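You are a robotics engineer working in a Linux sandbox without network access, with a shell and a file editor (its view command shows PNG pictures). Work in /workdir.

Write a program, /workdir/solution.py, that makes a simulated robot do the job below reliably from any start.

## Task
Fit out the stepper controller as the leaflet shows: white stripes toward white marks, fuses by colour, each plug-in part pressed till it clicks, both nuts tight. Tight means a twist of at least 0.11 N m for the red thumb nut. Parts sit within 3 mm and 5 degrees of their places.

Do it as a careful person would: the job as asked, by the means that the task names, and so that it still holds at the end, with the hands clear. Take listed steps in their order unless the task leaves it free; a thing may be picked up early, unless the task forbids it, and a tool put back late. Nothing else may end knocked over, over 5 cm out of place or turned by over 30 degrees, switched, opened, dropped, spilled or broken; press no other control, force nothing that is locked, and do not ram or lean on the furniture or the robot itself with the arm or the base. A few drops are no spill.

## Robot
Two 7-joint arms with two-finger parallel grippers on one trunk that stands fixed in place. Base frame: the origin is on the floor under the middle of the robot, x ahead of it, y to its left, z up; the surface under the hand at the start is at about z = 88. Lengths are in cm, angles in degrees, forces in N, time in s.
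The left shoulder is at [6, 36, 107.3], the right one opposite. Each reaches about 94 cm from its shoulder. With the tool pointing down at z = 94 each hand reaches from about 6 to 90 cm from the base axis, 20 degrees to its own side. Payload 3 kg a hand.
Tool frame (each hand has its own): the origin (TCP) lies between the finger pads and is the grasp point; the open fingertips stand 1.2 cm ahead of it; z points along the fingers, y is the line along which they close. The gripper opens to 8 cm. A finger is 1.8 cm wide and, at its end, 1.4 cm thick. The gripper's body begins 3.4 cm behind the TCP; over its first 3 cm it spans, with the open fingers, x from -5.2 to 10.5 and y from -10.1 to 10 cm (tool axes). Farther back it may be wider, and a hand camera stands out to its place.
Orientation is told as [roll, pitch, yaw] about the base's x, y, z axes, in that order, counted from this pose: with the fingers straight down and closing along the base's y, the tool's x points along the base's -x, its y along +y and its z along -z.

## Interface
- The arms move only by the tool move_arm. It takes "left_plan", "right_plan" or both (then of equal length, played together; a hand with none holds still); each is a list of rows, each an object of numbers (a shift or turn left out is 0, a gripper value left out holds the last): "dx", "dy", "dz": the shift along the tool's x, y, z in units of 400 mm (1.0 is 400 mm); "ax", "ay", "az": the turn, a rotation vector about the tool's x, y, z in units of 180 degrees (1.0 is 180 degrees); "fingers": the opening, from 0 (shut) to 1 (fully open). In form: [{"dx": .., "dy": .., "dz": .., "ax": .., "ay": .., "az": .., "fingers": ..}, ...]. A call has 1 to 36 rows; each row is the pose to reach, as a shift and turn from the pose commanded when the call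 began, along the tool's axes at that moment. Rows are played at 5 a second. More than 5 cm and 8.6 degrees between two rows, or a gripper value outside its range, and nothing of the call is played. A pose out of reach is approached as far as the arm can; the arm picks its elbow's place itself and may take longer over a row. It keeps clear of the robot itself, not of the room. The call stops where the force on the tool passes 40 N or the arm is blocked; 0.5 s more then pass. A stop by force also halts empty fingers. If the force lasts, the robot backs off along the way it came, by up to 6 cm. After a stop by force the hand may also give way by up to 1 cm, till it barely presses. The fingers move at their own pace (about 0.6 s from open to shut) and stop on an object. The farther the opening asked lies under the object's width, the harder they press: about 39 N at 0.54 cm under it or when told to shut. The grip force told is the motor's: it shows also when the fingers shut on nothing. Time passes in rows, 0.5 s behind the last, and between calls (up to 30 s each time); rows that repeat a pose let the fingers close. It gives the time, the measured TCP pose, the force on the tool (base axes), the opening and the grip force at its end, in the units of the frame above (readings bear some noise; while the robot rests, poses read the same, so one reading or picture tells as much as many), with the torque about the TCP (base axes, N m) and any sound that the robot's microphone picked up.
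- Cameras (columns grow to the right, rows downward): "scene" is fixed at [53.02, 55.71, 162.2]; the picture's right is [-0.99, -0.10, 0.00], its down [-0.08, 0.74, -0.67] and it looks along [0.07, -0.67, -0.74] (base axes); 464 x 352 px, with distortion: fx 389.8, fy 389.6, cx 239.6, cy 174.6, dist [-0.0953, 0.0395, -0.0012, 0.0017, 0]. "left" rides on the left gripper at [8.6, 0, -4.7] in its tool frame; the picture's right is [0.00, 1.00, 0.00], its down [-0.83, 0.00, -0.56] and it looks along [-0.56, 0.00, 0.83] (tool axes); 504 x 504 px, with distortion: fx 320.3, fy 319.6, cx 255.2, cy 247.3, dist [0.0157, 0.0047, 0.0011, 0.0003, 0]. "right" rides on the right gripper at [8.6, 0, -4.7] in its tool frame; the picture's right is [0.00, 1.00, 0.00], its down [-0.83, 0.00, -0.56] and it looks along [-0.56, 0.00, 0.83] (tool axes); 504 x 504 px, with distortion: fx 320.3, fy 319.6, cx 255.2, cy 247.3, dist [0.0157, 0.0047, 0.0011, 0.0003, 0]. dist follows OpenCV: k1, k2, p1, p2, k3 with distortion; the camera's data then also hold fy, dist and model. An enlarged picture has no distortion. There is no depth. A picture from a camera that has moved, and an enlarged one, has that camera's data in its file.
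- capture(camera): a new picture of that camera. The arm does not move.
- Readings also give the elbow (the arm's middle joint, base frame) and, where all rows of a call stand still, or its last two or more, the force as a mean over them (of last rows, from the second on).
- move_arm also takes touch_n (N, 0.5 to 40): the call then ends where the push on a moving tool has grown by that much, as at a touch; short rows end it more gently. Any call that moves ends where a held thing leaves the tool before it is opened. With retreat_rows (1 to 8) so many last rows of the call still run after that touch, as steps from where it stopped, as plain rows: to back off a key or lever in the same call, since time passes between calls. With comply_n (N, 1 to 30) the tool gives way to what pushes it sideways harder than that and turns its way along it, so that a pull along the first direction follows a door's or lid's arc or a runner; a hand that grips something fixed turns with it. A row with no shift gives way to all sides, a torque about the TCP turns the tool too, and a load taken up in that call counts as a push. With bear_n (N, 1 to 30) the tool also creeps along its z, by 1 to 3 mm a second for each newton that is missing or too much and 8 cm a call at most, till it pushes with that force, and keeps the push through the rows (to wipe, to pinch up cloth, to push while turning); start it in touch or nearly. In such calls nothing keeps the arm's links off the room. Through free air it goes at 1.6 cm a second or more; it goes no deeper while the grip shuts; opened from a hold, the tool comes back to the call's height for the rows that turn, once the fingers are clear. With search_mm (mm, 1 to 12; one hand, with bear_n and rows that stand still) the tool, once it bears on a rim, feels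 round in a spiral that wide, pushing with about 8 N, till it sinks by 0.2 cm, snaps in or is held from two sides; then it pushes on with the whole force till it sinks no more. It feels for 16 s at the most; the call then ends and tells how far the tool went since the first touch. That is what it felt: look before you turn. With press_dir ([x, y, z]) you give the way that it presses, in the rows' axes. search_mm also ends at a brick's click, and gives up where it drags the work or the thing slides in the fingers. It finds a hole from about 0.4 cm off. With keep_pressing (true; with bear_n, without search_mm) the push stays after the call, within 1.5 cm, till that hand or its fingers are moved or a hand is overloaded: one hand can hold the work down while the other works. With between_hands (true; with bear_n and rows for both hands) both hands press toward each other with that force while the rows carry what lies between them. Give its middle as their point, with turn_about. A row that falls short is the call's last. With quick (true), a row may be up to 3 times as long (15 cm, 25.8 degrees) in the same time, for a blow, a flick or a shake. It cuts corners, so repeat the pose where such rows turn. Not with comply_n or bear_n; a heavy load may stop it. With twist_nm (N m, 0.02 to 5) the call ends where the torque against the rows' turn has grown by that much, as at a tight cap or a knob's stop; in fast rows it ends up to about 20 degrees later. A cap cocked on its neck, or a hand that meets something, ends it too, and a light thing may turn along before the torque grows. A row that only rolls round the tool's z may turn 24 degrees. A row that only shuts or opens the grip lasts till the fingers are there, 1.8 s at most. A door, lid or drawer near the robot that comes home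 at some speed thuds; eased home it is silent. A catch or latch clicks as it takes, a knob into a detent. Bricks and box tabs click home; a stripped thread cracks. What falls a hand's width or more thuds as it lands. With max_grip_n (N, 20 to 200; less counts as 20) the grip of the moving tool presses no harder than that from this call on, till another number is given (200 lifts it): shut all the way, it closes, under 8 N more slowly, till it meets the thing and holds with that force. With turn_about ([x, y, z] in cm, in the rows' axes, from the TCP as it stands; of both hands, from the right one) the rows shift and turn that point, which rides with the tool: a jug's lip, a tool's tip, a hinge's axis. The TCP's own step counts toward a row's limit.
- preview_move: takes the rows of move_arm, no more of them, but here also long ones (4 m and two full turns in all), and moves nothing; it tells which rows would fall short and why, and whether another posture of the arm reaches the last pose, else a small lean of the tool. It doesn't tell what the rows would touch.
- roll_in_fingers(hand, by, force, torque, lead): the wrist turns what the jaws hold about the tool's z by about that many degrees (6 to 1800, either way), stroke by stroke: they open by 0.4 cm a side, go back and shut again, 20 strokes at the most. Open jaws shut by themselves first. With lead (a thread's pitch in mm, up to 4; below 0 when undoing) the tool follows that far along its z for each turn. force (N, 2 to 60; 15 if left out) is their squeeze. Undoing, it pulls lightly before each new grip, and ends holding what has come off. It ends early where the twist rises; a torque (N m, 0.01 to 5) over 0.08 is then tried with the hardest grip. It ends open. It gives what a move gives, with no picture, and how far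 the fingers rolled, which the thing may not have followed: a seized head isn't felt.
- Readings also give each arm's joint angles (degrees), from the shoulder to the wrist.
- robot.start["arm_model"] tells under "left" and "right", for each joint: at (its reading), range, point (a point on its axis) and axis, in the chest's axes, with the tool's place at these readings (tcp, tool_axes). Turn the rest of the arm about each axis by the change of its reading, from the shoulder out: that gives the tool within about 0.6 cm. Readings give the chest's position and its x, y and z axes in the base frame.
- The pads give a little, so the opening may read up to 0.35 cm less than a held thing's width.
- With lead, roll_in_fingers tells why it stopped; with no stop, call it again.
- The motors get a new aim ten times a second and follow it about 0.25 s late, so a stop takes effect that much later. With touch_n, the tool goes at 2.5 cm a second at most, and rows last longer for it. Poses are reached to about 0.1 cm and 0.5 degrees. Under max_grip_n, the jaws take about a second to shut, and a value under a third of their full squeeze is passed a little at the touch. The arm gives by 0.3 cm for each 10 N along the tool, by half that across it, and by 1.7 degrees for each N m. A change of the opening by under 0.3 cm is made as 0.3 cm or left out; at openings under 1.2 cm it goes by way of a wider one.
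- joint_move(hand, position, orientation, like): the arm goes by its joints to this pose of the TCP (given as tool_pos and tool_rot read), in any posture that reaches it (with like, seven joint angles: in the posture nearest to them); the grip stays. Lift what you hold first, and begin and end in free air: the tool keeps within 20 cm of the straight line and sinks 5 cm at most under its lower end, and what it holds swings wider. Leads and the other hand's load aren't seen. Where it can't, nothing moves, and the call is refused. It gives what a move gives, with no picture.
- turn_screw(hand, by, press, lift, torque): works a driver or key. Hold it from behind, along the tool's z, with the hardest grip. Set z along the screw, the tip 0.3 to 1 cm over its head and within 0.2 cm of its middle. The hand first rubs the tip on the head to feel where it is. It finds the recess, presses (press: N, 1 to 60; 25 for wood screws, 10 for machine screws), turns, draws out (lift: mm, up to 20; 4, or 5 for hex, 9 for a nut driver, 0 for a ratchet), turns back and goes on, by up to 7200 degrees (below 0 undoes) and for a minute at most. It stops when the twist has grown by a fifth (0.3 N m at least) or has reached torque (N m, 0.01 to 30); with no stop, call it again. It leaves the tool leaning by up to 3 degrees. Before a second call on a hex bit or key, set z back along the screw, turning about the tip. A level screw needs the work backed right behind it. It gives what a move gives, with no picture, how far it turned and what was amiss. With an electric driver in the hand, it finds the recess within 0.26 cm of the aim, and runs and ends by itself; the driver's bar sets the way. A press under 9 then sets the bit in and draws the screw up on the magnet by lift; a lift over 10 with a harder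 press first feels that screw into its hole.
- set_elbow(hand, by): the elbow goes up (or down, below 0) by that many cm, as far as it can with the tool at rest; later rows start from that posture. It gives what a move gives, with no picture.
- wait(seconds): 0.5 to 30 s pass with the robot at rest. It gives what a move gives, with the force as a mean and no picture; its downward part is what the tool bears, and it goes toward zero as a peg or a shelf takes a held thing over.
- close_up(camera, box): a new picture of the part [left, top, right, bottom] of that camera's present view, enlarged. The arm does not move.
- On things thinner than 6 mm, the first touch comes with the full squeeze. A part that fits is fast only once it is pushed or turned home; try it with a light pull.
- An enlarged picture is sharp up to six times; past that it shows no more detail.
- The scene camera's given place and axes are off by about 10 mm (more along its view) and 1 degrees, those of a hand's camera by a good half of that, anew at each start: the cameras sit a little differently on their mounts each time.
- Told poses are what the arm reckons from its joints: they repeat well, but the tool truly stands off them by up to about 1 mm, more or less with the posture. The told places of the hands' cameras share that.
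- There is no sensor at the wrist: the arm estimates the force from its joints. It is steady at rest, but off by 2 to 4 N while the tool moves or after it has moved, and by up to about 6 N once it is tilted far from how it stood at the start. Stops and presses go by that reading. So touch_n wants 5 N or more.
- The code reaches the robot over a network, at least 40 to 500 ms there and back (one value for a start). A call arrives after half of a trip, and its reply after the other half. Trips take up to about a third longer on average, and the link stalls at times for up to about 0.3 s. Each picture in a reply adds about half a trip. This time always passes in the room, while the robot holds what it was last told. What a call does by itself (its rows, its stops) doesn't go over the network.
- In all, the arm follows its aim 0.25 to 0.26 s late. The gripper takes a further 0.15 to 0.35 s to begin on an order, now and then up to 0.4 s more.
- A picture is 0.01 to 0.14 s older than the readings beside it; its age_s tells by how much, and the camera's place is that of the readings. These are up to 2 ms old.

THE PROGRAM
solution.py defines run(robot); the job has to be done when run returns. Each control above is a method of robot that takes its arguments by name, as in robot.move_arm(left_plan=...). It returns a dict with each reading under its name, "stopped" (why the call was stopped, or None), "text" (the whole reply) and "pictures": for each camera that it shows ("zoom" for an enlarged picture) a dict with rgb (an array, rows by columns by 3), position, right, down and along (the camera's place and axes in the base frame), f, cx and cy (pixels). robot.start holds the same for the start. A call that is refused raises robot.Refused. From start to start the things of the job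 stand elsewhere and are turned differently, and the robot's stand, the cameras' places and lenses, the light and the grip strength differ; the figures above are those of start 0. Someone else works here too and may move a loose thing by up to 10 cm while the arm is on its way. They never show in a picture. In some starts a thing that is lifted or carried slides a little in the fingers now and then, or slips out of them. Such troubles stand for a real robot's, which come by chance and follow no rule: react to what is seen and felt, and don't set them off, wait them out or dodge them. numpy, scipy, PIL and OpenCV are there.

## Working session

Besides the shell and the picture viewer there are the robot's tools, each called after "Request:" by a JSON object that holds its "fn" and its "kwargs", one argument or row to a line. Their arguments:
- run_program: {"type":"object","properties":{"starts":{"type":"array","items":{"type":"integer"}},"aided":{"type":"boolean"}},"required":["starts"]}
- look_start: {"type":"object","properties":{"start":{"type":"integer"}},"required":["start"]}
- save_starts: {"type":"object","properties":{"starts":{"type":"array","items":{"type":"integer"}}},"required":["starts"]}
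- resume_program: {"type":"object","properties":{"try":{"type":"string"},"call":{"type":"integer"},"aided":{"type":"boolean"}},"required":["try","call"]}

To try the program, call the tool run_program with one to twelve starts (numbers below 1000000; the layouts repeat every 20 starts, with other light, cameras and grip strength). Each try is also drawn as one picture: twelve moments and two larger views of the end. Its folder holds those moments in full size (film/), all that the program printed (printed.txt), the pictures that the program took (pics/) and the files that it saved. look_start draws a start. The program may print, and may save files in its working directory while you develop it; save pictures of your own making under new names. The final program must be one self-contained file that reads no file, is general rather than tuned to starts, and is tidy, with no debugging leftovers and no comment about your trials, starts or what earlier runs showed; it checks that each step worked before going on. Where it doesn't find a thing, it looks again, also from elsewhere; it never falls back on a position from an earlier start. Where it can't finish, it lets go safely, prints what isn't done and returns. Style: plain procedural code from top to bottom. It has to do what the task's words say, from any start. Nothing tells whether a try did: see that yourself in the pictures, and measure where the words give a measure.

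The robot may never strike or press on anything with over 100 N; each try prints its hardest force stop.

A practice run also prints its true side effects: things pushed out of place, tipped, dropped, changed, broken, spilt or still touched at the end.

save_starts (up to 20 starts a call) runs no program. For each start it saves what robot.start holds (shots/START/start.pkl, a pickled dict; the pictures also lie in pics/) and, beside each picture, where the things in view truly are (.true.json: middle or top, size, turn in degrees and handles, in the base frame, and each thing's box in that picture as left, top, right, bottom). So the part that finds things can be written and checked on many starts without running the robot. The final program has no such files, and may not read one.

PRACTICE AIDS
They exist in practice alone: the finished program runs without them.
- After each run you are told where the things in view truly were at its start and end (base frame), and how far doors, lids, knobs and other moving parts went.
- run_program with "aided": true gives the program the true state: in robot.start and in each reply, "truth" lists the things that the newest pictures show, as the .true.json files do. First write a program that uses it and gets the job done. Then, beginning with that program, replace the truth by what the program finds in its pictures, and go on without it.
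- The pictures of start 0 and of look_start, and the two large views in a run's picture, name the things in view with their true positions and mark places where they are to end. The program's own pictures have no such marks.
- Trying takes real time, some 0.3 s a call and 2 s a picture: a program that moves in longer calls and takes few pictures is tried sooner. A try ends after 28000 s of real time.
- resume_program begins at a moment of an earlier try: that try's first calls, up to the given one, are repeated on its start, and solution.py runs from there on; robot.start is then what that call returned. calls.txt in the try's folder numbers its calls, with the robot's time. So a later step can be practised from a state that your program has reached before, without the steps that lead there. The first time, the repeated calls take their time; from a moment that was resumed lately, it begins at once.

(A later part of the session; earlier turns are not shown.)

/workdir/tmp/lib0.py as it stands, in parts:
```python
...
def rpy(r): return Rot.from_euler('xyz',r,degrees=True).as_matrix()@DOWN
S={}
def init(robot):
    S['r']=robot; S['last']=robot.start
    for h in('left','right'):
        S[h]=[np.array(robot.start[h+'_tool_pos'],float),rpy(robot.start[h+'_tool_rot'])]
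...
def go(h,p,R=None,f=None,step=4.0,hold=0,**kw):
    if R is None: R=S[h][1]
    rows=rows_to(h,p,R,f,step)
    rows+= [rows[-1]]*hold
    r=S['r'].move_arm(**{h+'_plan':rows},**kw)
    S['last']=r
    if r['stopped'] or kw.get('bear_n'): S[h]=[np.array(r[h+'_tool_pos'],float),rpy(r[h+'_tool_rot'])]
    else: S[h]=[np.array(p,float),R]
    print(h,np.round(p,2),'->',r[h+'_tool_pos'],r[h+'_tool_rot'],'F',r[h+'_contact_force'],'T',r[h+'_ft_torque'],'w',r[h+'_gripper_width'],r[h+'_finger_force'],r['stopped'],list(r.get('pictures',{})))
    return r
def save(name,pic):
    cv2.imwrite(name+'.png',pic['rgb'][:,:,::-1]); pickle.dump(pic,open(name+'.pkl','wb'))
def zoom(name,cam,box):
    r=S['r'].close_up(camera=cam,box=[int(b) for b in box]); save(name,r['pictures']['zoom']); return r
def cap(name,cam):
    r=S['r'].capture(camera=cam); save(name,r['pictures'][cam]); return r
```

```bash
cd /workdir; ls -R runs/003_start0 | head -70; cat runs/003_start0/calls.txt | cut -c1-200
```

```text
runs/003_start0:
a.pkl
a.png
b.pkl
b.png
calls.txt
film
film.png
pics
printed.txt
solution.py
z00.pkl
z00.png
z01.pkl
z01.png
z02.pkl
z02.png
z10.pkl
z10.png
z11.pkl
z11.png
z12.pkl
z12.png
z20.pkl
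z20.png
z21.pkl
z21.png
z22.pkl
z22.png

runs/003_start0/film:
00_0s.png
01_0s.png
02_6s.png
03_6s.png
04_6s.png
05_6s.png
06_11s.png
07_11s.png
08_11s.png
09_11s.png
10_12s.png
11_12s.png

runs/003_start0/pics:
000_left.json
000_left.png
000_right.json
000_right.png
000_scene.json
000_scene.png
002_left.json
002_left.png
005_left.json
005_left.png
006_zoom.json
006_zoom.png
007_zoom.json
007_zoom.png
008_zoom.json
008_zoom.png
009_zoom.json
009_zoom.png
010_zoom.json
010_zoom.png
011_zoom.json
011_zoom.png
012_zoom.json
012_zoom.png
013_zoom.json
1 2.9 s move_arm
2 3.3 s capture
3 5.6 s move_arm
4 5.9 s capture
5 6.6 s close_up
6 7.2 s close_up
7 7.8 s close_up
8 8.6 s close_up
9 9.2 s close_up
10 9.8 s close_up
11 10.3 s close_up
12 10.9 s close_up
13 11.4 s close_up
```

View /workdir/runs/003_start0/b.png

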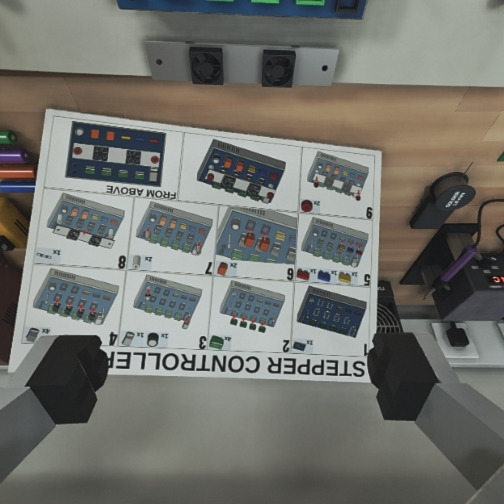

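```bash
cd /workdir/runs/003_start0; python3 -c "
import cv2,numpy as np
cv2.imwrite('../../tmp/m.png',np.vstack([np.hstack([cv2.imread(f'z{i}{j}.png')[17:-17,17:-17] for j in range(3)]) for i in range(3)])[::-1,::-1])"
```

```text
(no output)
```

View /workdir/tmp/m.png

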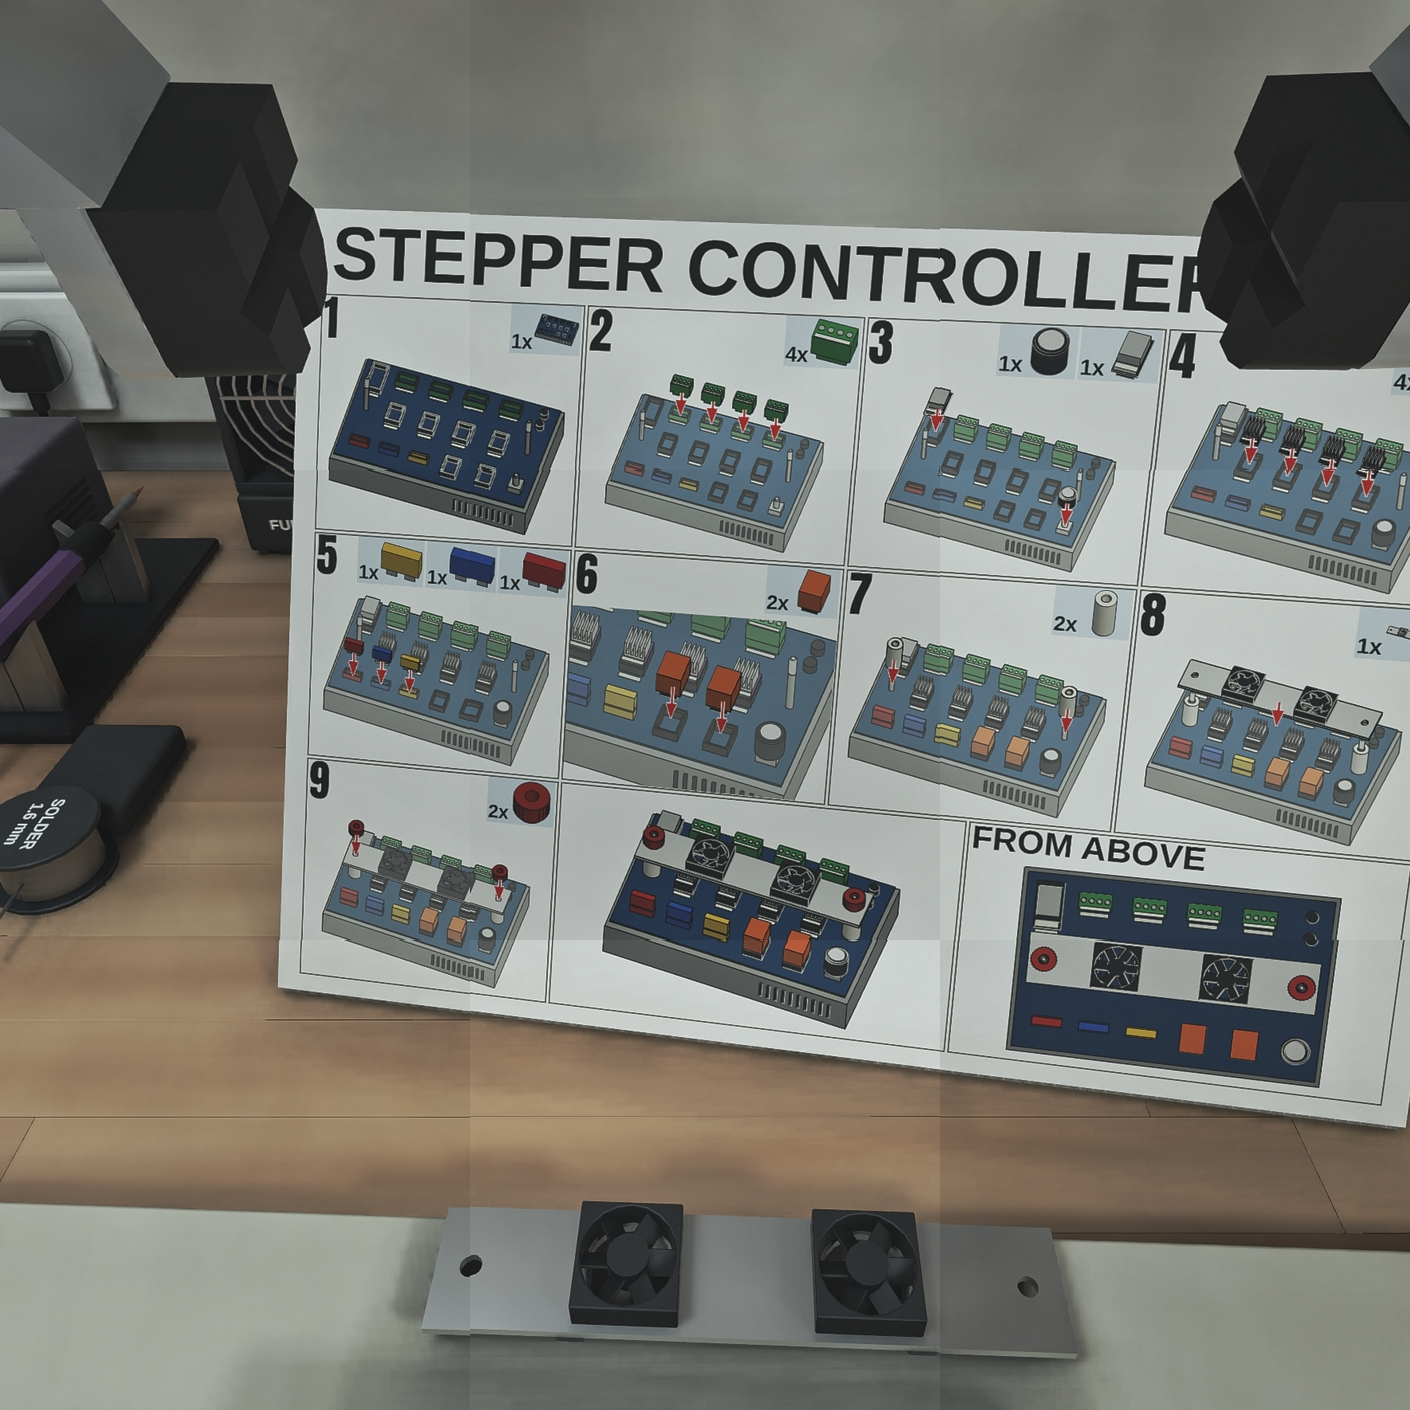

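```bash
cd /workdir; cat >> tmp/lib0.py <<'E'
CAMT=np.array([8.6,0,-4.7])
def campose(h,c,R): return np.array(c,float)-R@CAMT
def proj(pic,P):
    d=np.asarray(P,float)-pic['position']
    z=d@pic['along']
    return np.stack([pic['cx']+pic['f']*(d@pic['right'])/z,pic['cy']+pic.get('fy',pic['f'])*(d@pic['down'])/z],-1)
def camnow(h):
    r=S['last']; p=np.array(r[h+'_tool_pos']); R=rpy(r[h+'_tool_rot'])
    return dict(position=p+R@CAMT,right=R@[0,1,0],down=R@[-0.8268,0,-0.5625],along=R@[-0.5625,0,0.8268],f=320.3,cx=255.2,cy=247.3)
def zoomat(name,h,P,half):
    c=camnow(h); u=proj(c,P); s=max(42,half*320/((np.array(P)-c['position'])@c['along']))
    u=np.clip(u,s,503-s)
    return zoom(name,h,[u[0]-s,u[1]-s,u[0]+s,u[1]+s])
E
cat tmp/lib0.py > solution.py; cat >> solution.py <<'E'
def run(robot):
    init(robot)
    a=np.radians(-92); B=np.array([62.9,-2.1,0]); RB=np.array([[np.cos(a),-np.sin(a),0],[np.sin(a),np.cos(a),0],[0,0,1]])
    W=lambda x,y,z: B+RB@[x,y,z]
    go('right',[50,-45,123])
    r=go('left',[72,0,118],rpy([0,-15,0]))
    cap('leaf','left')
    for i in range(3):
        for j in range(4):
            r=zoom(f'l{i}{j}','left',[10+100*j,110+100*i,10+100*j+110,110+100*i+110])
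    R=rpy([0,34.2,-2])
    go('left',campose('left',W(0,0,120),R),R)
    cap('top','left')
    for i in range(2):
        for j in range(3):
            zoomat(f't{i}{j}','left',W(-6.5+6.5*j,-3+6*i,93.5),3.7)
    R=rpy([0,0,-2])
    go('left',campose('left',W(0,-16,112),R),R)
    cap('obl','left')
    for i in range(2):
        for j in range(3):
            zoomat(f'o{i}{j}','left',W(-6.5+6.5*j,-3+6*i,94),3.9)
    go('left',campose('left',W(-20,-14,108),R),R)
    cap('L','left')
    for i in range(3):
        for j in range(4):
            if i<2 or j>1: zoomat(f'L{i}{j}','left',W(-13.4-4.6*j,-4.8+4.8*i,91.3),2.3)
    go('right',campose('right',W(20,-14,108),R),R)
    cap('R','right')
    for i in range(3):
        for j in range(4):
            if i<2 or j>1: zoomat(f'R{i}{j}','right',W(13.4+4.6*j,-4.8+4.8*i,91.3),2.3)
    print(S['last'].get('truth'))
E
cat > tmp/mos.py <<'E'
import sys,cv2,numpy as np,glob
out=sys.argv[1]; n=int(sys.argv[2]); sz=int(sys.argv[3]); fs=sys.argv[4:]
flip=False
if fs[0]=='flip': flip=True; fs=fs[1:]
ims=[]
for f in fs:
    im=cv2.imread(f)
    if flip: im=im[::-1,::-1].copy()
    im=cv2.resize(im,(sz,sz*im.shape[0]//im.shape[1]),interpolation=cv2.INTER_AREA if sz<im.shape[1] else cv2.INTER_CUBIC)
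    o=np.zeros((sz,sz,3),np.uint8); o[:im.shape[0]]=im[:sz]
    cv2.putText(o,f.split('/')[-1][:-4],(4,16),0,0.5,(0,255,255),1); ims.append(o)
while len(ims)%n: ims.append(np.zeros_like(ims[0]))
cv2.imwrite(out,np.vstack([np.hstack(ims[i:i+n]) for i in range(0,len(ims),n)]))
E
```

```text
(no output)
```

Request:
{"fn": "run_program", "kwargs": {
  "starts": [0],
  "aided": true
}}

```text
start 0: the program ran to its end; ended at 41 s after 55 calls; force stops 0; side effects: none; picture: runs/004_start0/film.png
truly, at the start (base frame, cm): controller base middle [62.9, -2.1, 94.6], turned -92.0 degrees; white pillar middle [68.5, 20.3, 91.9], turned -92.0 degrees; white pillar middle [67.0, -24.9, 91.9], turned -92.0 degrees; fan bridge middle [73.9, -2.5, 91.9], turned -92.0 degrees; purple motor driver middle [58.6, 11.4, 91.4], turned -92.0 degrees; green terminal block middle [63.2, 11.3, 91.4], turned -92.0 degrees; purple motor driver middle [58.7, 16.0, 91.4], turned -2.0 degrees; green terminal block middle [63.3, 15.9, 91.4], turned -92.0 degrees; purple motor driver middle [58.9, 20.6, 91.4], turned -92.0 degrees; green terminal block middle [63.5, 20.5, 91.4], turned -2.0 degrees; purple motor driver middle [59.0, 25.2, 91.4], turned 178.0 degrees; green terminal block middle [63.6, 25.0, 91.4], turned -92.0 degrees; red fuse middle [57.5, -20.0, 91.4], turned -92.0 degrees; blue fuse middle [57.3, -24.6, 91.4], turned -92.0 degrees; yellow fuse middle [57.6, -15.4, 91.4], turned -92.0 degrees; orange relay middle [62.2, -15.5, 91.5], turned -92.0 degrees
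truly, at the end (base frame, cm): controller base middle [62.9, -2.1, 94.6], turned -92.0 degrees; white pillar middle [68.5, 20.3, 91.9], turned -92.0 degrees; white pillar middle [67.0, -24.9, 91.9], turned -92.0 degrees; fan bridge middle [73.9, -2.5, 91.9], turned -92.0 degrees; green terminal block middle [63.2, 11.3, 91.4], turned -92.0 degrees; purple motor driver middle [58.7, 16.0, 91.4], turned -2.0 degrees; green terminal block middle [63.3, 15.9, 91.4], turned -92.0 degrees; purple motor driver middle [58.9, 20.6, 91.4], turned -92.0 degrees; green terminal block middle [63.5, 20.5, 91.4], turned -2.0 degrees; purple motor driver middle [59.0, 25.2, 91.4], turned 178.0 degrees; green terminal block middle [63.6, 25.0, 91.4], turned -92.0 degrees; red fuse middle [57.5, -20.0, 91.4], turned -92.0 degrees; blue fuse middle [57.3, -24.6, 91.4], turned -92.0 degrees; yellow fuse middle [57.6, -15.4, 91.4], turned -92.0 degrees; orange relay middle [62.2, -15.5, 91.5], turned -92.0 degrees; orange relay middle [62.1, -20.1, 91.5], turned -92.0 degrees
, -0.06] w 7.99 0.0 None []
left [ 58.2   18.08 103.3 ] -> [66.84, 19.37, 103.74] [0.2, -33.2, -1.0] F [0.5, -1.3, 0.0] T [0.04, 0.22, -0.03] w 7.99 0.2 None []
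right [ 56.81 -21.9  103.3 ] -> [56.83, -21.86, 103.24] [-0.3, 0.1, -1.7] F [1.2, 0.0, -3.2] T [-0.02, 0.08, -0.09] w 7.99 0.1 None []
[{'name': 'controller base', 'centre': [62.9, -2.1, 94.6], 'size': [19.6, 12.4, 8.2], 'yaw': -92.0, 'tilt': 0, 'foot_top_z': [90.4, 98.7]}, {'name': 'white pillar', 'centre': [68.5, 20.3, 91.9], 'size': [1.4, 1.4, 3.0], 'yaw': -92.0, 'tilt': 0, 'foot_top_z': [90.4, 93.4]}, {'name': 'white pillar', 'centre': [67.0, -24.9, 91.9], 'size': [1.4, 1.4, 3.0], 'yaw': -92.0, 'tilt': 0, 'foot_top_z': [90.4, 93.4]}, {'name': 'fan bridge', 'centre': [73.9, -2.5, 91.9], 'size': [18.0, 3.4, 1.3], 'yaw': -92.0, 'tilt': 0, 'foot_top_z': [91.2, 92.5]}, {'name': 'purple motor driver', 'centre': [58.6, 11.4, 91.4], 'size': [1.6, 2.1, 2.0], 'yaw': -92.0, 'tilt': 0, 'foot_top_z': [90.4, 92.4]}, {'name': 'green terminal block', 'centre': [63.2, 11.3, 91.4], 'size': [2.1, 1.2, 1.9], 'yaw': -92.0, 'tilt': 0, 'foot_top_z': [90.4, 92.3]}, {'name': 'purple motor driver', 'centre': [58.7, 16.0, 91.4], 'size': [1.6, 2.1, 2.0], 'yaw': -2.0, 'tilt': 0, 'foot_top_z': [90.4, 92.4]}, {'name': 'green terminal block', 'centre': [63.3, 15.9, 91.4], 'size': [2.1, 1.2, 1.9], 'yaw': -92.0, 'tilt': 0, 'foot_top_z': [90.4, 92.3]}, {'name': 'purple motor driver', 'centre': [58.9, 20.6, 91.4], 'size': [1.6, 2.1, 2.0], 'yaw': -92.0, 'tilt': 0, 'foot_top_z': [90.4, 92.4]}, {'name': 'green terminal block', 'centre': [63.5, 20.5, 91.4], 'size': [2.1, 1.2, 1.9], 'yaw': -2.0, 'tilt': 0, 'foot_top_z': [90.4, 92.3]}, {'name': 'purple motor driver', 'centre': [59.0, 25.2, 91.4], 'size': [1.6, 2.1, 2.0], 'yaw': 178.0, 'tilt': 0, 'foot_top_z': [90.4, 92.4]}, {'name': 'green terminal block', 'centre': [63.6, 25.0, 91.4], 'size': [2.1, 1.2, 1.9], 'yaw': -92.0, 'tilt': 0, 'foot_top_z': [90.4, 92.3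]}, {'name': 'red fuse', 'centre': [57.5, -20.0, 91.4], 'size': [1.9, 0.5, 1.9], 'yaw': -92.0, 'tilt': 0, 'foot_top_z': [90.5, 92.3]}, {'name': 'blue fuse', 'centre': [57.3, -24.6, 91.4], 'size': [1.9, 0.5, 1.9], 'yaw': -92.0, 'tilt': 0, 'foot_top_z': [90.5, 92.3]}, {'name': 'yellow fuse', 'centre': [57.6, -15.4, 91.4], 'size': [1.9, 0.5, 1.9], 'yaw': -92.0, 'tilt': 0, 'foot_top_z': [90.5, 92.3]}, {'name': 'orange relay', 'centre': [62.2, -15.5, 91.5], 'size': [1.6, 2.0, 2.2], 'yaw': -92.0, 'tilt': 0, 'foot_top_z': [90.4, 92.6]}]
```

```bash
cd /workdir; cut -c1-250 runs/004_start0/printed.txt | head; cd runs/004_start0;  python3 ../../tmp/mos.py ../../tmp/m.png 4 480 flip l23.png l22.png l21.png l20.png l13.png l12.png l11.png l10.png l03.png l02.png l01.png l00.png; python3 ../../tmp/mos.py ../../tmp/m2.png 3 504 flip t10.png t11.png t12.png t00.png t01.png t02.png
```

```text
right [ 50 -45 123] -> [50.05, -44.98, 122.95] [0.2, 0.0, 0.1] F [0.4, -0.6, -2.0] T [0.01, 0.03, -0.06] w 7.99 0.0 None []
left [ 72   0 118] -> [71.96, -0.05, 117.95] [0.1, -14.6, -0.2] F [0.5, 1.1, -1.3] T [-0.19, 0.23, -0.07] w 7.99 0.1 None []
left [ 67.37  -2.26 111.28] -> [70.53, -0.74, 115.8] [0.1, 0.7, -0.7] F [0.3, 1.2, -0.6] T [-0.18, 0.2, 0.07] w 7.99 0.1 None []
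left [ 55.5   -1.84 107.3 ] -> [62.69, -0.58, 105.99] [0.3, -33.5, -0.8] F [1.6, -0.4, 1.1] T [0.05, 0.39, -0.06] w 7.99 0.0 None []
left [ 58.2   18.08 103.3 ] -> [66.84, 19.37, 103.74] [0.2, -33.2, -1.0] F [0.5, -1.3, 0.0] T [0.04, 0.22, -0.03] w 7.99 0.2 None []
right [ 56.81 -21.9  103.3 ] -> [56.83, -21.86, 103.24] [-0.3, 0.1, -1.7] F [1.2, 0.0, -3.2] T [-0.02, 0.08, -0.09] w 7.99 0.1 None []
[{'name': 'controller base', 'centre': [62.9, -2.1, 94.6], 'size': [19.6, 12.4, 8.2], 'yaw': -92.0, 'tilt': 0, 'foot_top_z': [90.4, 98.7]}, {'name': 'white pillar', 'centre': [68.5, 20.3, 91.9], 'size': [1.4, 1.4, 3.0], 'yaw': -92.0, 'tilt': 0, 'foot
```

View /workdir/tmp/m.png

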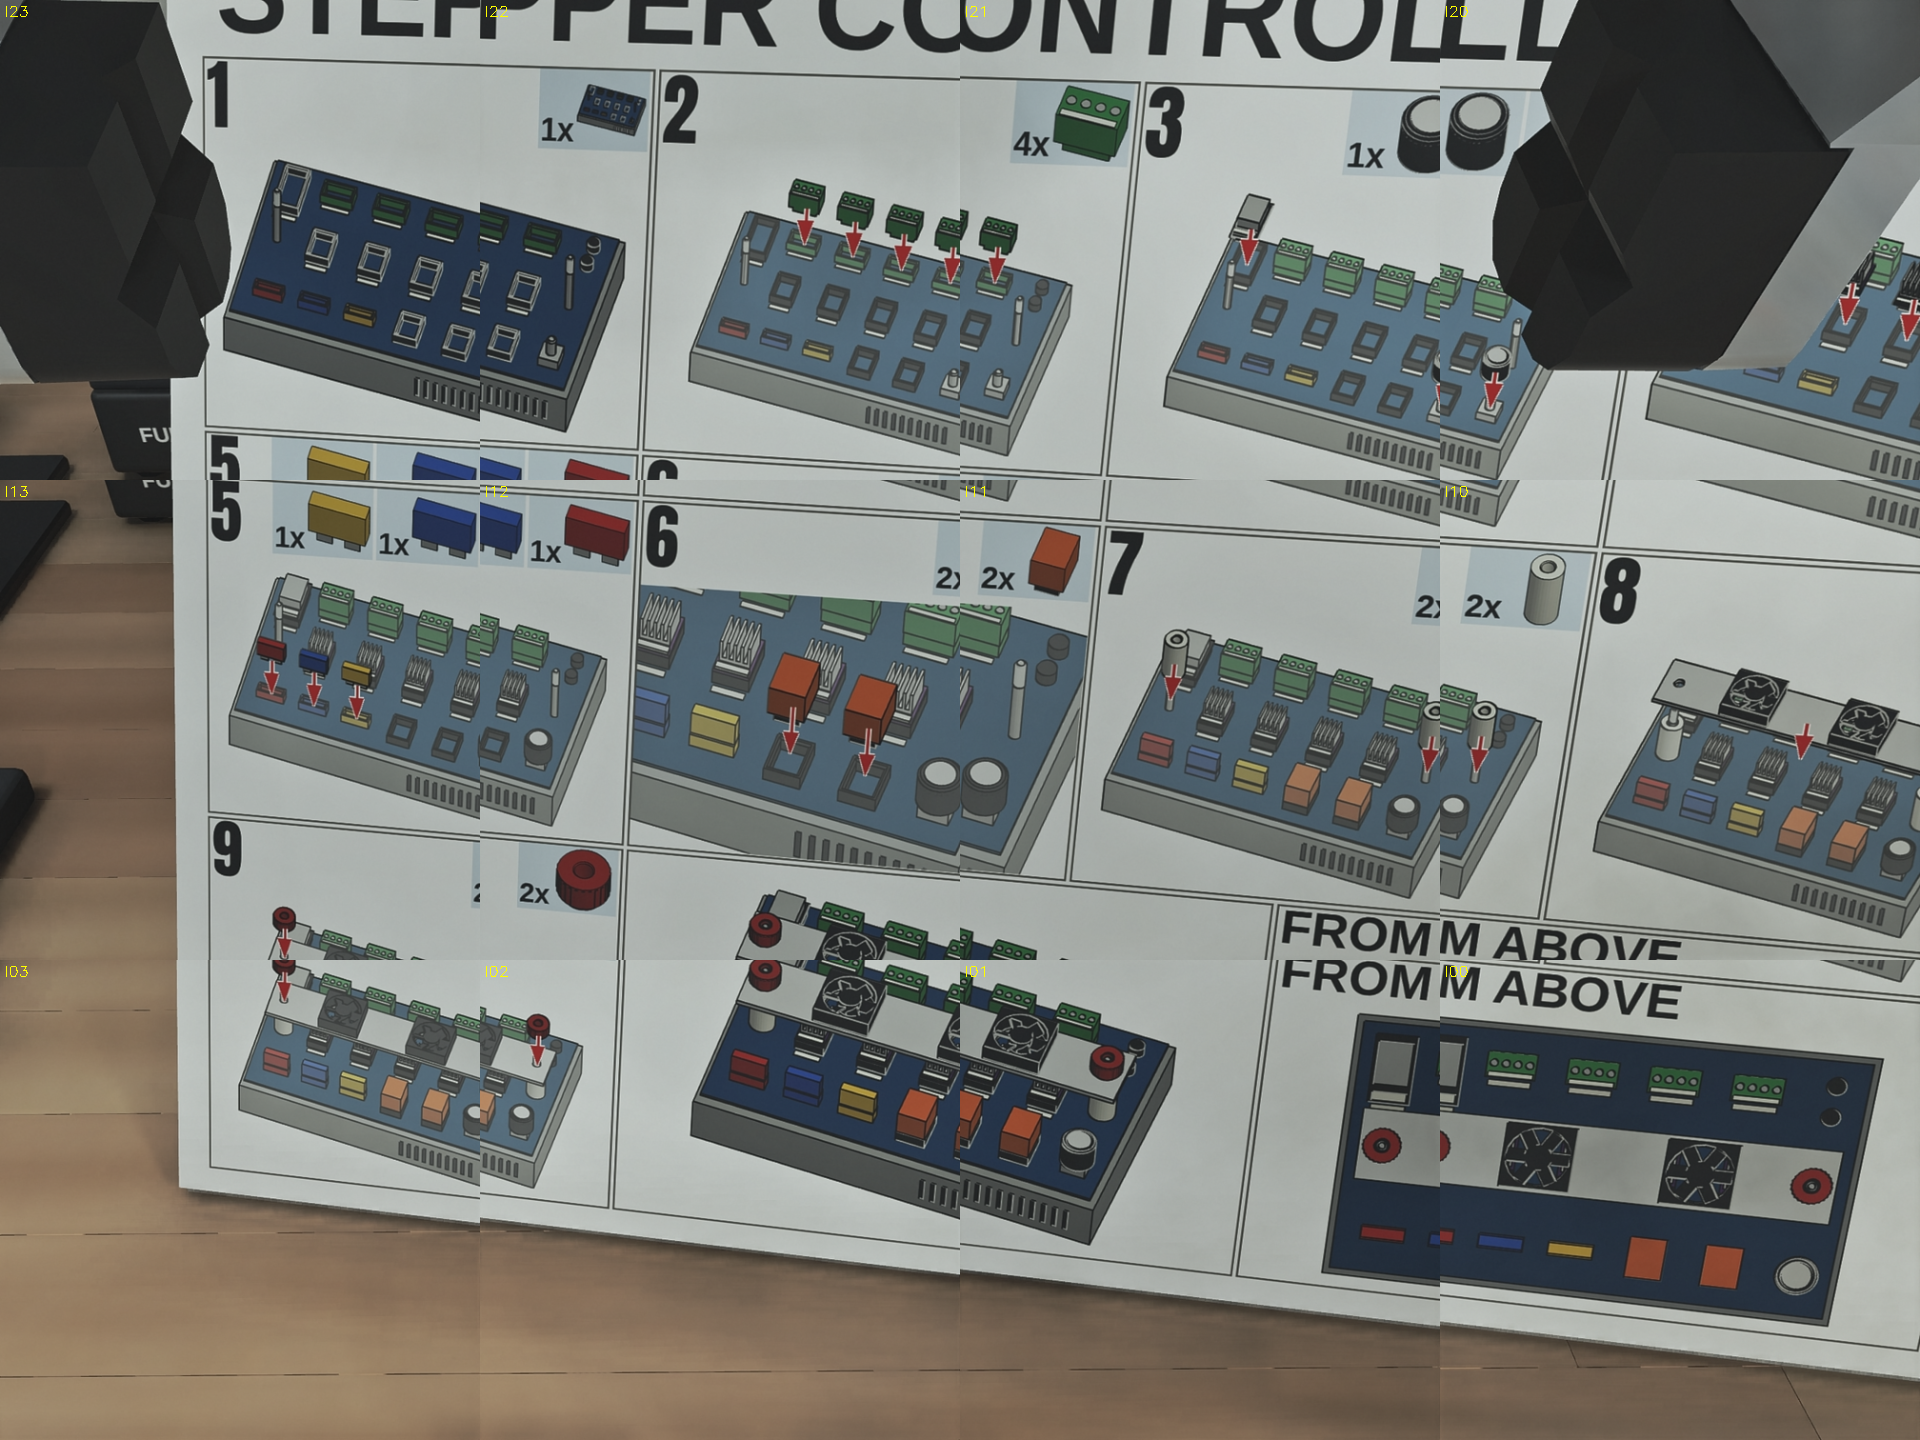

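View /workdir/tmp/m2.png

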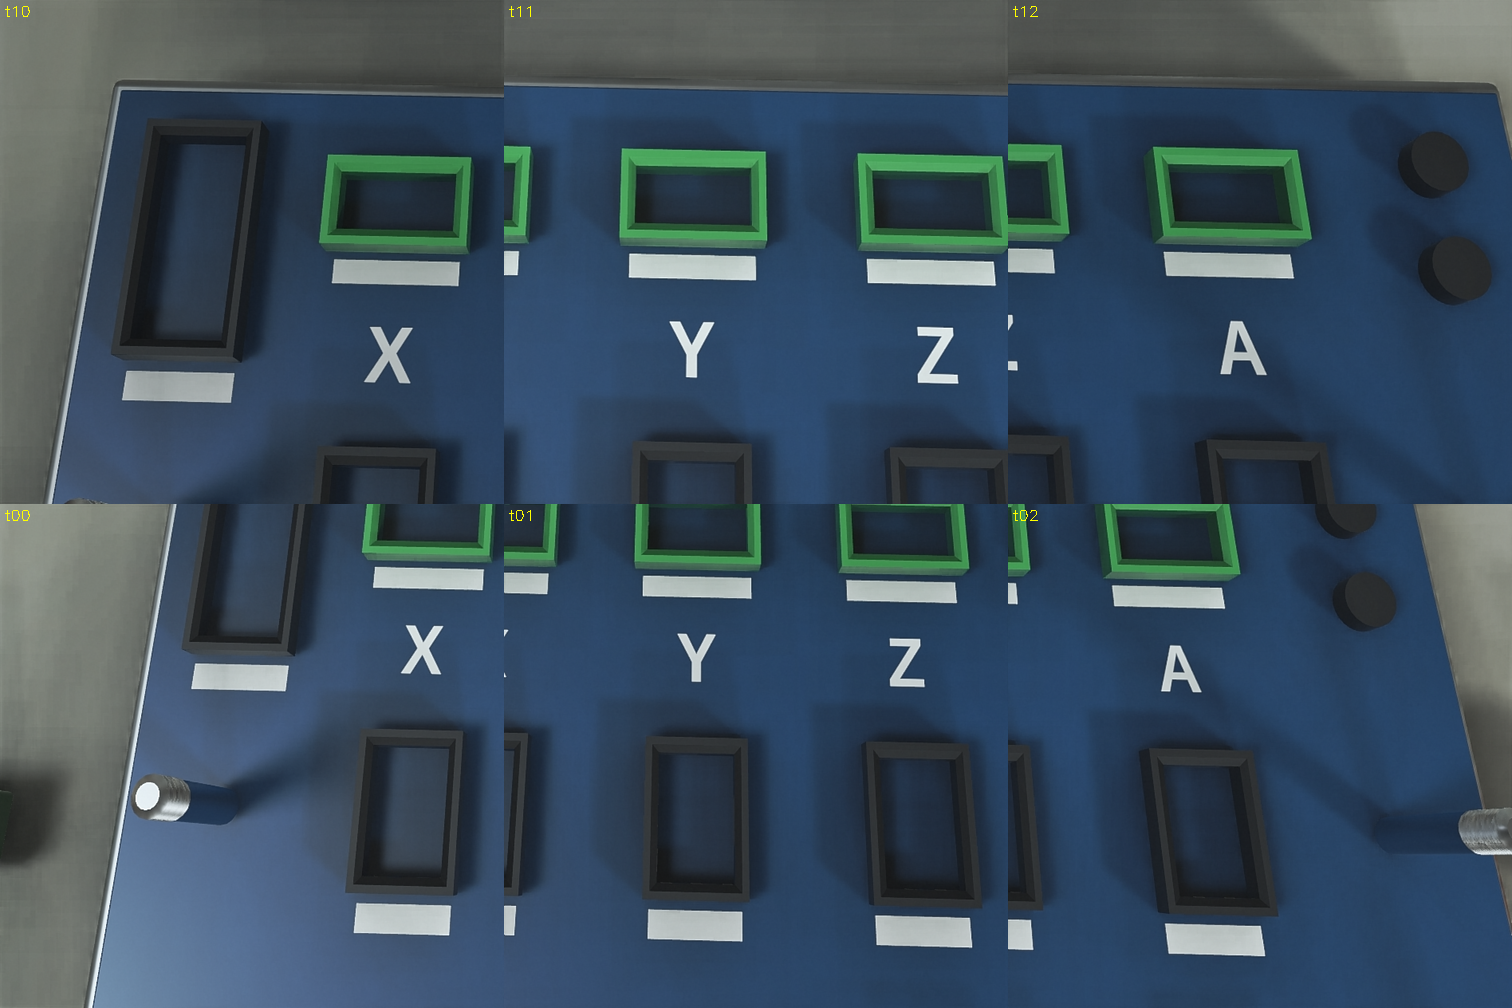

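```bash
cd /workdir/runs/004_start0;  python3 ../../tmp/mos.py ../../tmp/m.png 4 400 flip R0?.png R1?.png R2?.png R.png top.png;  python3 ../../tmp/mos.py ../../tmp/m2.png 4 400 flip L0?.png L1?.png L2?.png L.png obl.png
```

```text
(no output)
```

View /workdir/tmp/m.png

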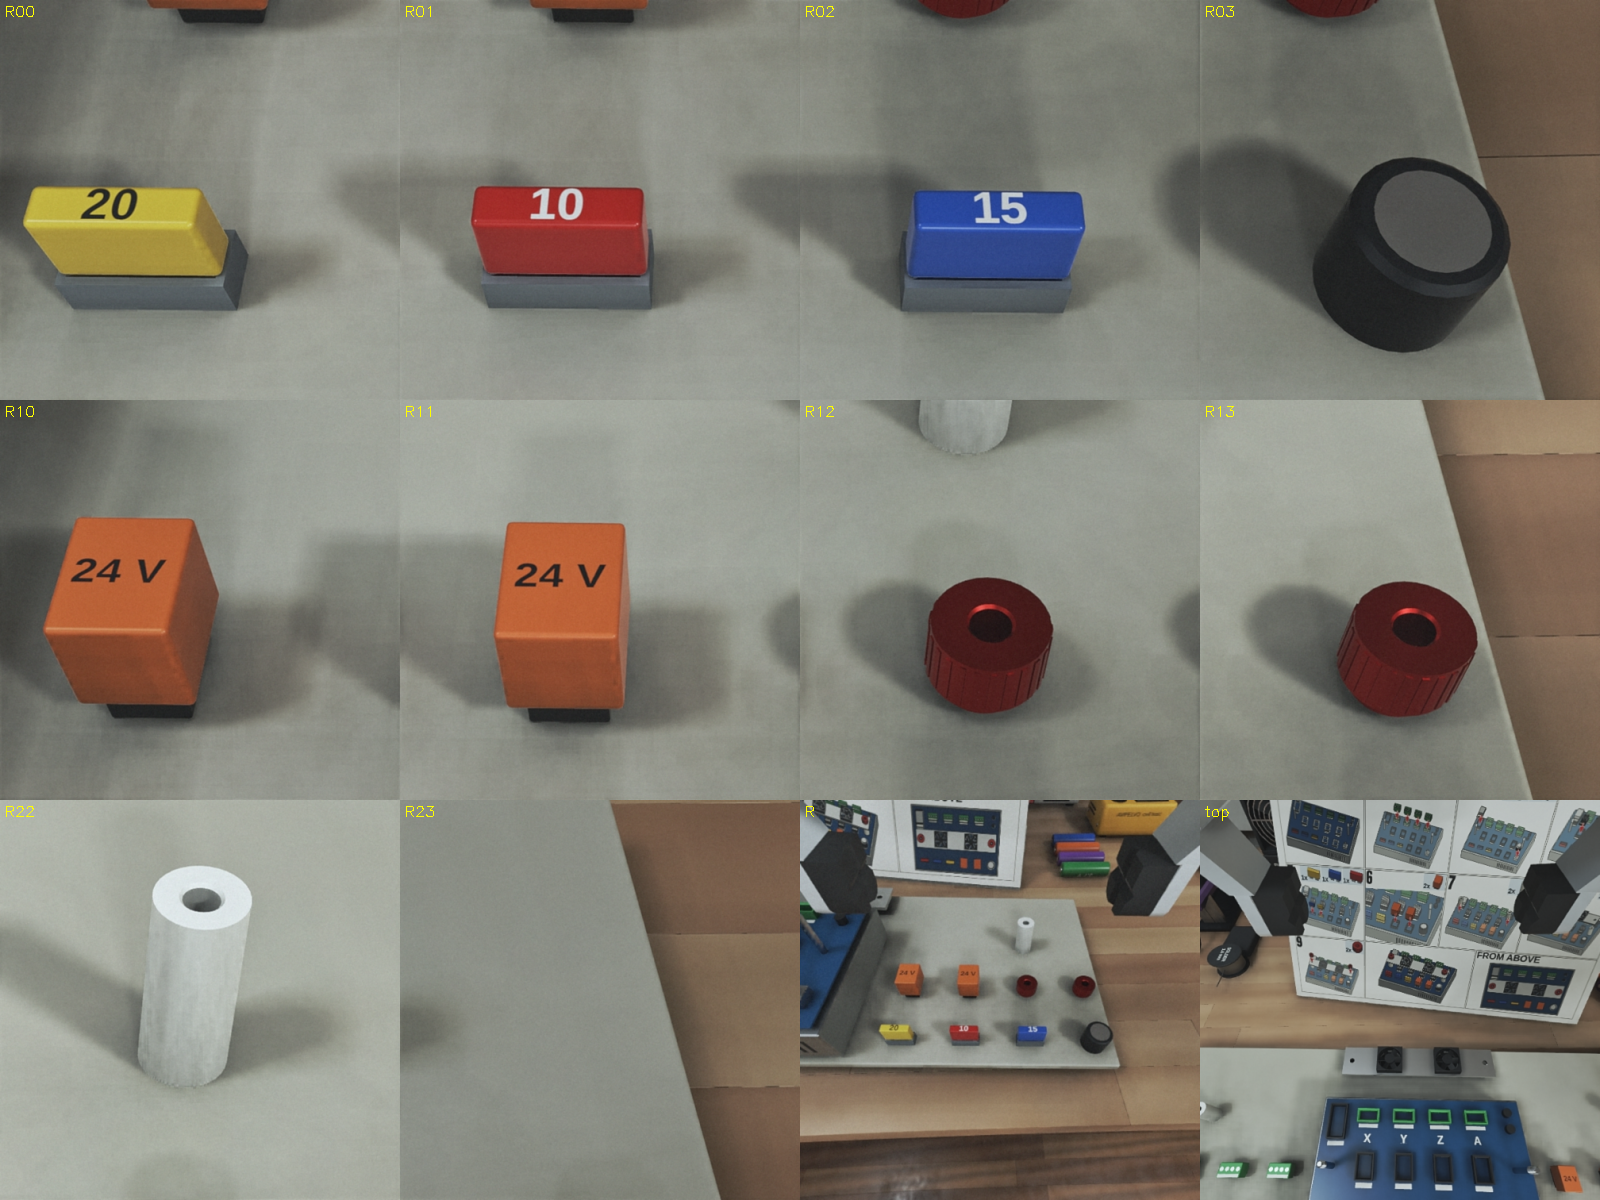

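```bash
cd /workdir; python3 - <<'E'
s=open('tmp/lib0.py').read()
s=s.replace("""    if r['stopped'] or kw.get('bear_n'): S[h]=[np.array(r[h+'_tool_pos'],float),rpy(r[h+'_tool_rot'])]
    else: S[h]=[np.array(p,float),R]
""","""    S[h]=[np.array(r[h+'_tool_pos'],float),rpy(r[h+'_tool_rot'])]
    extra=[l for l in r['text'].split('\\n') if not l.startswith(('left','right','chest','clock'))]
    if extra: print('   TEXT',extra)
""")
s=s.replace("pickle.dump(pic,open(name+'.pkl','wb'))","pickle.dump(dict(pic,state={k:v for k,v in S['last'].items() if k not in('pictures','text')}),open(name+'.pkl','wb'))")
open('tmp/lib0.py','w').write(s)
E
cat tmp/lib0.py > solution.py; cat >> solution.py <<'E'
def run(robot):
    init(robot)
    a=np.radians(-92); B=np.array([62.9,-2.1,0]); RB=np.array([[np.cos(a),-np.sin(a),0],[np.sin(a),np.cos(a),0],[0,0,1]])
    W=lambda x,y,z: B+RB@[x,y,z]
    def look(h,tgt,r,dist):
        R=rpy(r); al=R@[-0.5625,0,0.8268]
        return go(h,campose(h,tgt-al*dist,R),R)
    go('right',[45,-50,118])
    look('left',W(-20,0,91),[0,0,-2],22)
    cap('L','left')
    for i in range(3):
        for j in range(4):
            if i<2 or j>1: zoomat(f'L{i}{j}','left',W(-13.4-4.6*j,-4.8+4.8*i,91.3),2.3)
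    look('left',W(-20,0,91),[0,0,-92],24)
    cap('M','left')
    for i in range(3):
        for j in range(4):
            if i<2 or j>1: zoomat(f'M{i}{j}','left',W(-13.4-4.6*j,-4.8+4.8*i,91.3),2.3)
    for k,(r,d) in enumerate([([0,0,-92],24),([0,0,-47],24),([0,0,-2],24),([0,25,-2],22),([0,-20,-2],28),([0,0,43],24),([0,0,88],24)]):
        look('left',W(0,0,93.5),r,d)
        cap(f'B{k}','left')
        for i in range(2):
            for j in range(3):
                zoomat(f'B{k}_{i}{j}','left',W(-6.3+6.3*j,-3+6*i,94.5),4.2)
E
```

```text
(no output)
```

Request:
{"fn": "run_program", "kwargs": {
  "starts": [0]
}}

```text
start 0: the program ran to its end; ended at 65 s after 81 calls; force stops 0; side effects: none; picture: runs/005_start0/film.png
truly, at the start (base frame, cm): controller base middle [62.9, -2.1, 94.6], turned -92.0 degrees; white pillar middle [68.5, 20.3, 91.9], turned -92.0 degrees; white pillar middle [67.0, -24.9, 91.9], turned -92.0 degrees; fan bridge middle [73.9, -2.5, 91.9], turned -92.0 degrees; purple motor driver middle [58.6, 11.4, 91.4], turned -92.0 degrees; green terminal block middle [63.2, 11.3, 91.4], turned -92.0 degrees; purple motor driver middle [58.7, 16.0, 91.4], turned -2.0 degrees; green terminal block middle [63.3, 15.9, 91.4], turned -92.0 degrees; purple motor driver middle [58.9, 20.6, 91.4], turned -92.0 degrees; green terminal block middle [63.5, 20.5, 91.4], turned -2.0 degrees; purple motor driver middle [59.0, 25.2, 91.4], turned 178.0 degrees; green terminal block middle [63.6, 25.0, 91.4], turned -92.0 degrees; red fuse middle [57.5, -20.0, 91.4], turned -92.0 degrees; blue fuse middle [57.3, -24.6, 91.4], turned -92.0 degrees; yellow fuse middle [57.6, -15.4, 91.4], turned -92.0 degrees; orange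 relay middle [62.2, -15.5, 91.5], turned -92.0 degrees
truly, at the end (base frame, cm): controller base middle [62.9, -2.1, 94.6], turned -92.0 degrees; white pillar middle [68.5, 20.3, 91.9], turned -92.0 degrees; white pillar middle [67.0, -24.9, 91.9], turned -92.0 degrees; fan bridge middle [73.9, -2.5, 91.9], turned -92.0 degrees; purple motor driver middle [58.6, 11.4, 91.4], turned -92.0 degrees; green terminal block middle [63.2, 11.3, 91.4], turned -92.0 degrees; purple motor driver middle [58.7, 16.0, 91.4], turned -2.0 degrees; green terminal block middle [63.3, 15.9, 91.4], turned -92.0 degrees; purple motor driver middle [58.9, 20.6, 91.4], turned -92.0 degrees; green terminal block middle [63.5, 20.5, 91.4], turned -2.0 degrees; purple motor driver middle [59.0, 25.2, 91.4], turned 178.0 degrees; green terminal block middle [63.6, 25.0, 91.4], turned -92.0 degrees; blue fuse middle [57.3, -24.6, 91.4], turned -92.0 degrees; yellow fuse middle [57.6, -15.4, 91.4], turned -92.0 degrees; orange relay middle [62.2, -15.5, 91.5], turned -92.0 degrees; orange relay middle [62.1, -20.1, 91.5], turned -92.0 degrees
right [ 45 -50 118] -> [44.99, -50.01, 118.01] [0.1, -0.1, 0.1] F [2.1, 0.2, -1.7] T [-0.11, 0.22, -0.06] w 7.99 0.2 None []
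left [ 59.83  18.02 104.49] -> [59.81, 18.05, 104.54] [-0.2, 0.0, -1.8] F [0.7, 0.8, 0.7] T [-0.14, 0.03, 0.01] w 7.99 0.0 None []
left [ 63.77  22.78 106.14] -> [63.77, 22.71, 106.05] [-0.2, 0.2, -92.4] F [-1.2, 0.5, -0.4] T [-0.2, -0.04, 0.01] w 7.99 0.1 None []
left [ 63.07   2.8  108.64] -> [63.23, 2.94, 108.7] [0.1, 0.0, -92.0] F [0.2, 0.2, -0.3] T [-0.17, 0.06, -0.11] w 7.99 0.0 None []
left [ 59.56   1.48 108.64] -> [59.54, 1.38, 108.63] [-0.1, 0.1, -47.0] F [0.7, 1.3, 0.0] T [-0.08, 0.27, -0.01] w 7.99 0.1 None []
left [ 58.    -1.93 108.64] -> [57.95, -1.97, 108.6] [0.2, -0.1, -1.8] F [0.4, 1.4, -0.3] T [-0.27, 0.2, -0.05] w 7.99 0.0 None []
left [ 65.18  -2.18 107.32] -> [64.48, -2.11, 107.43] [-0.1, 22.6, -2.2] F [0.4, 1.2, -0.3] T [-0.17, 0.06, 0.14] w 7.99 0.1 None []
left [ 49.88  -1.65 108.39] -> [49.87, -1.71, 108.45] [-0.2, -20.4, -1.8] F [0.6, 1.0, 0.4] T [0.01, 0.08, -0.12] w 7.99 0.1 None []
left [ 59.32  -5.44 108.64] -> [59.34, -5.46, 108.6] [0.2, 0.1, 43.0] F [-0.6, 0.0, -0.4] T [-0.09, 0.11, 0.02] w 7.99 0.1 None []
left [ 62.73  -7.   108.64] -> [62.8, -6.9, 108.57] [0.2, 0.1, 88.1] F [0.6, 1.4, -1.0] T [-0.31, 0.1, -0.1] w 7.99 0.1 None []
```

```bash
cd /workdir/runs/005_start0; python3 ../../tmp/mos.py ../../tmp/m.png 5 330 flip L0?.png L22.png L1?.png L23.png M0?.png L.png M1?.png M23.png;  python3 ../../tmp/mos.py ../../tmp/m2.png 3 504 flip B2_1?.png B2_0?.png
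```

```text
(no output)
```

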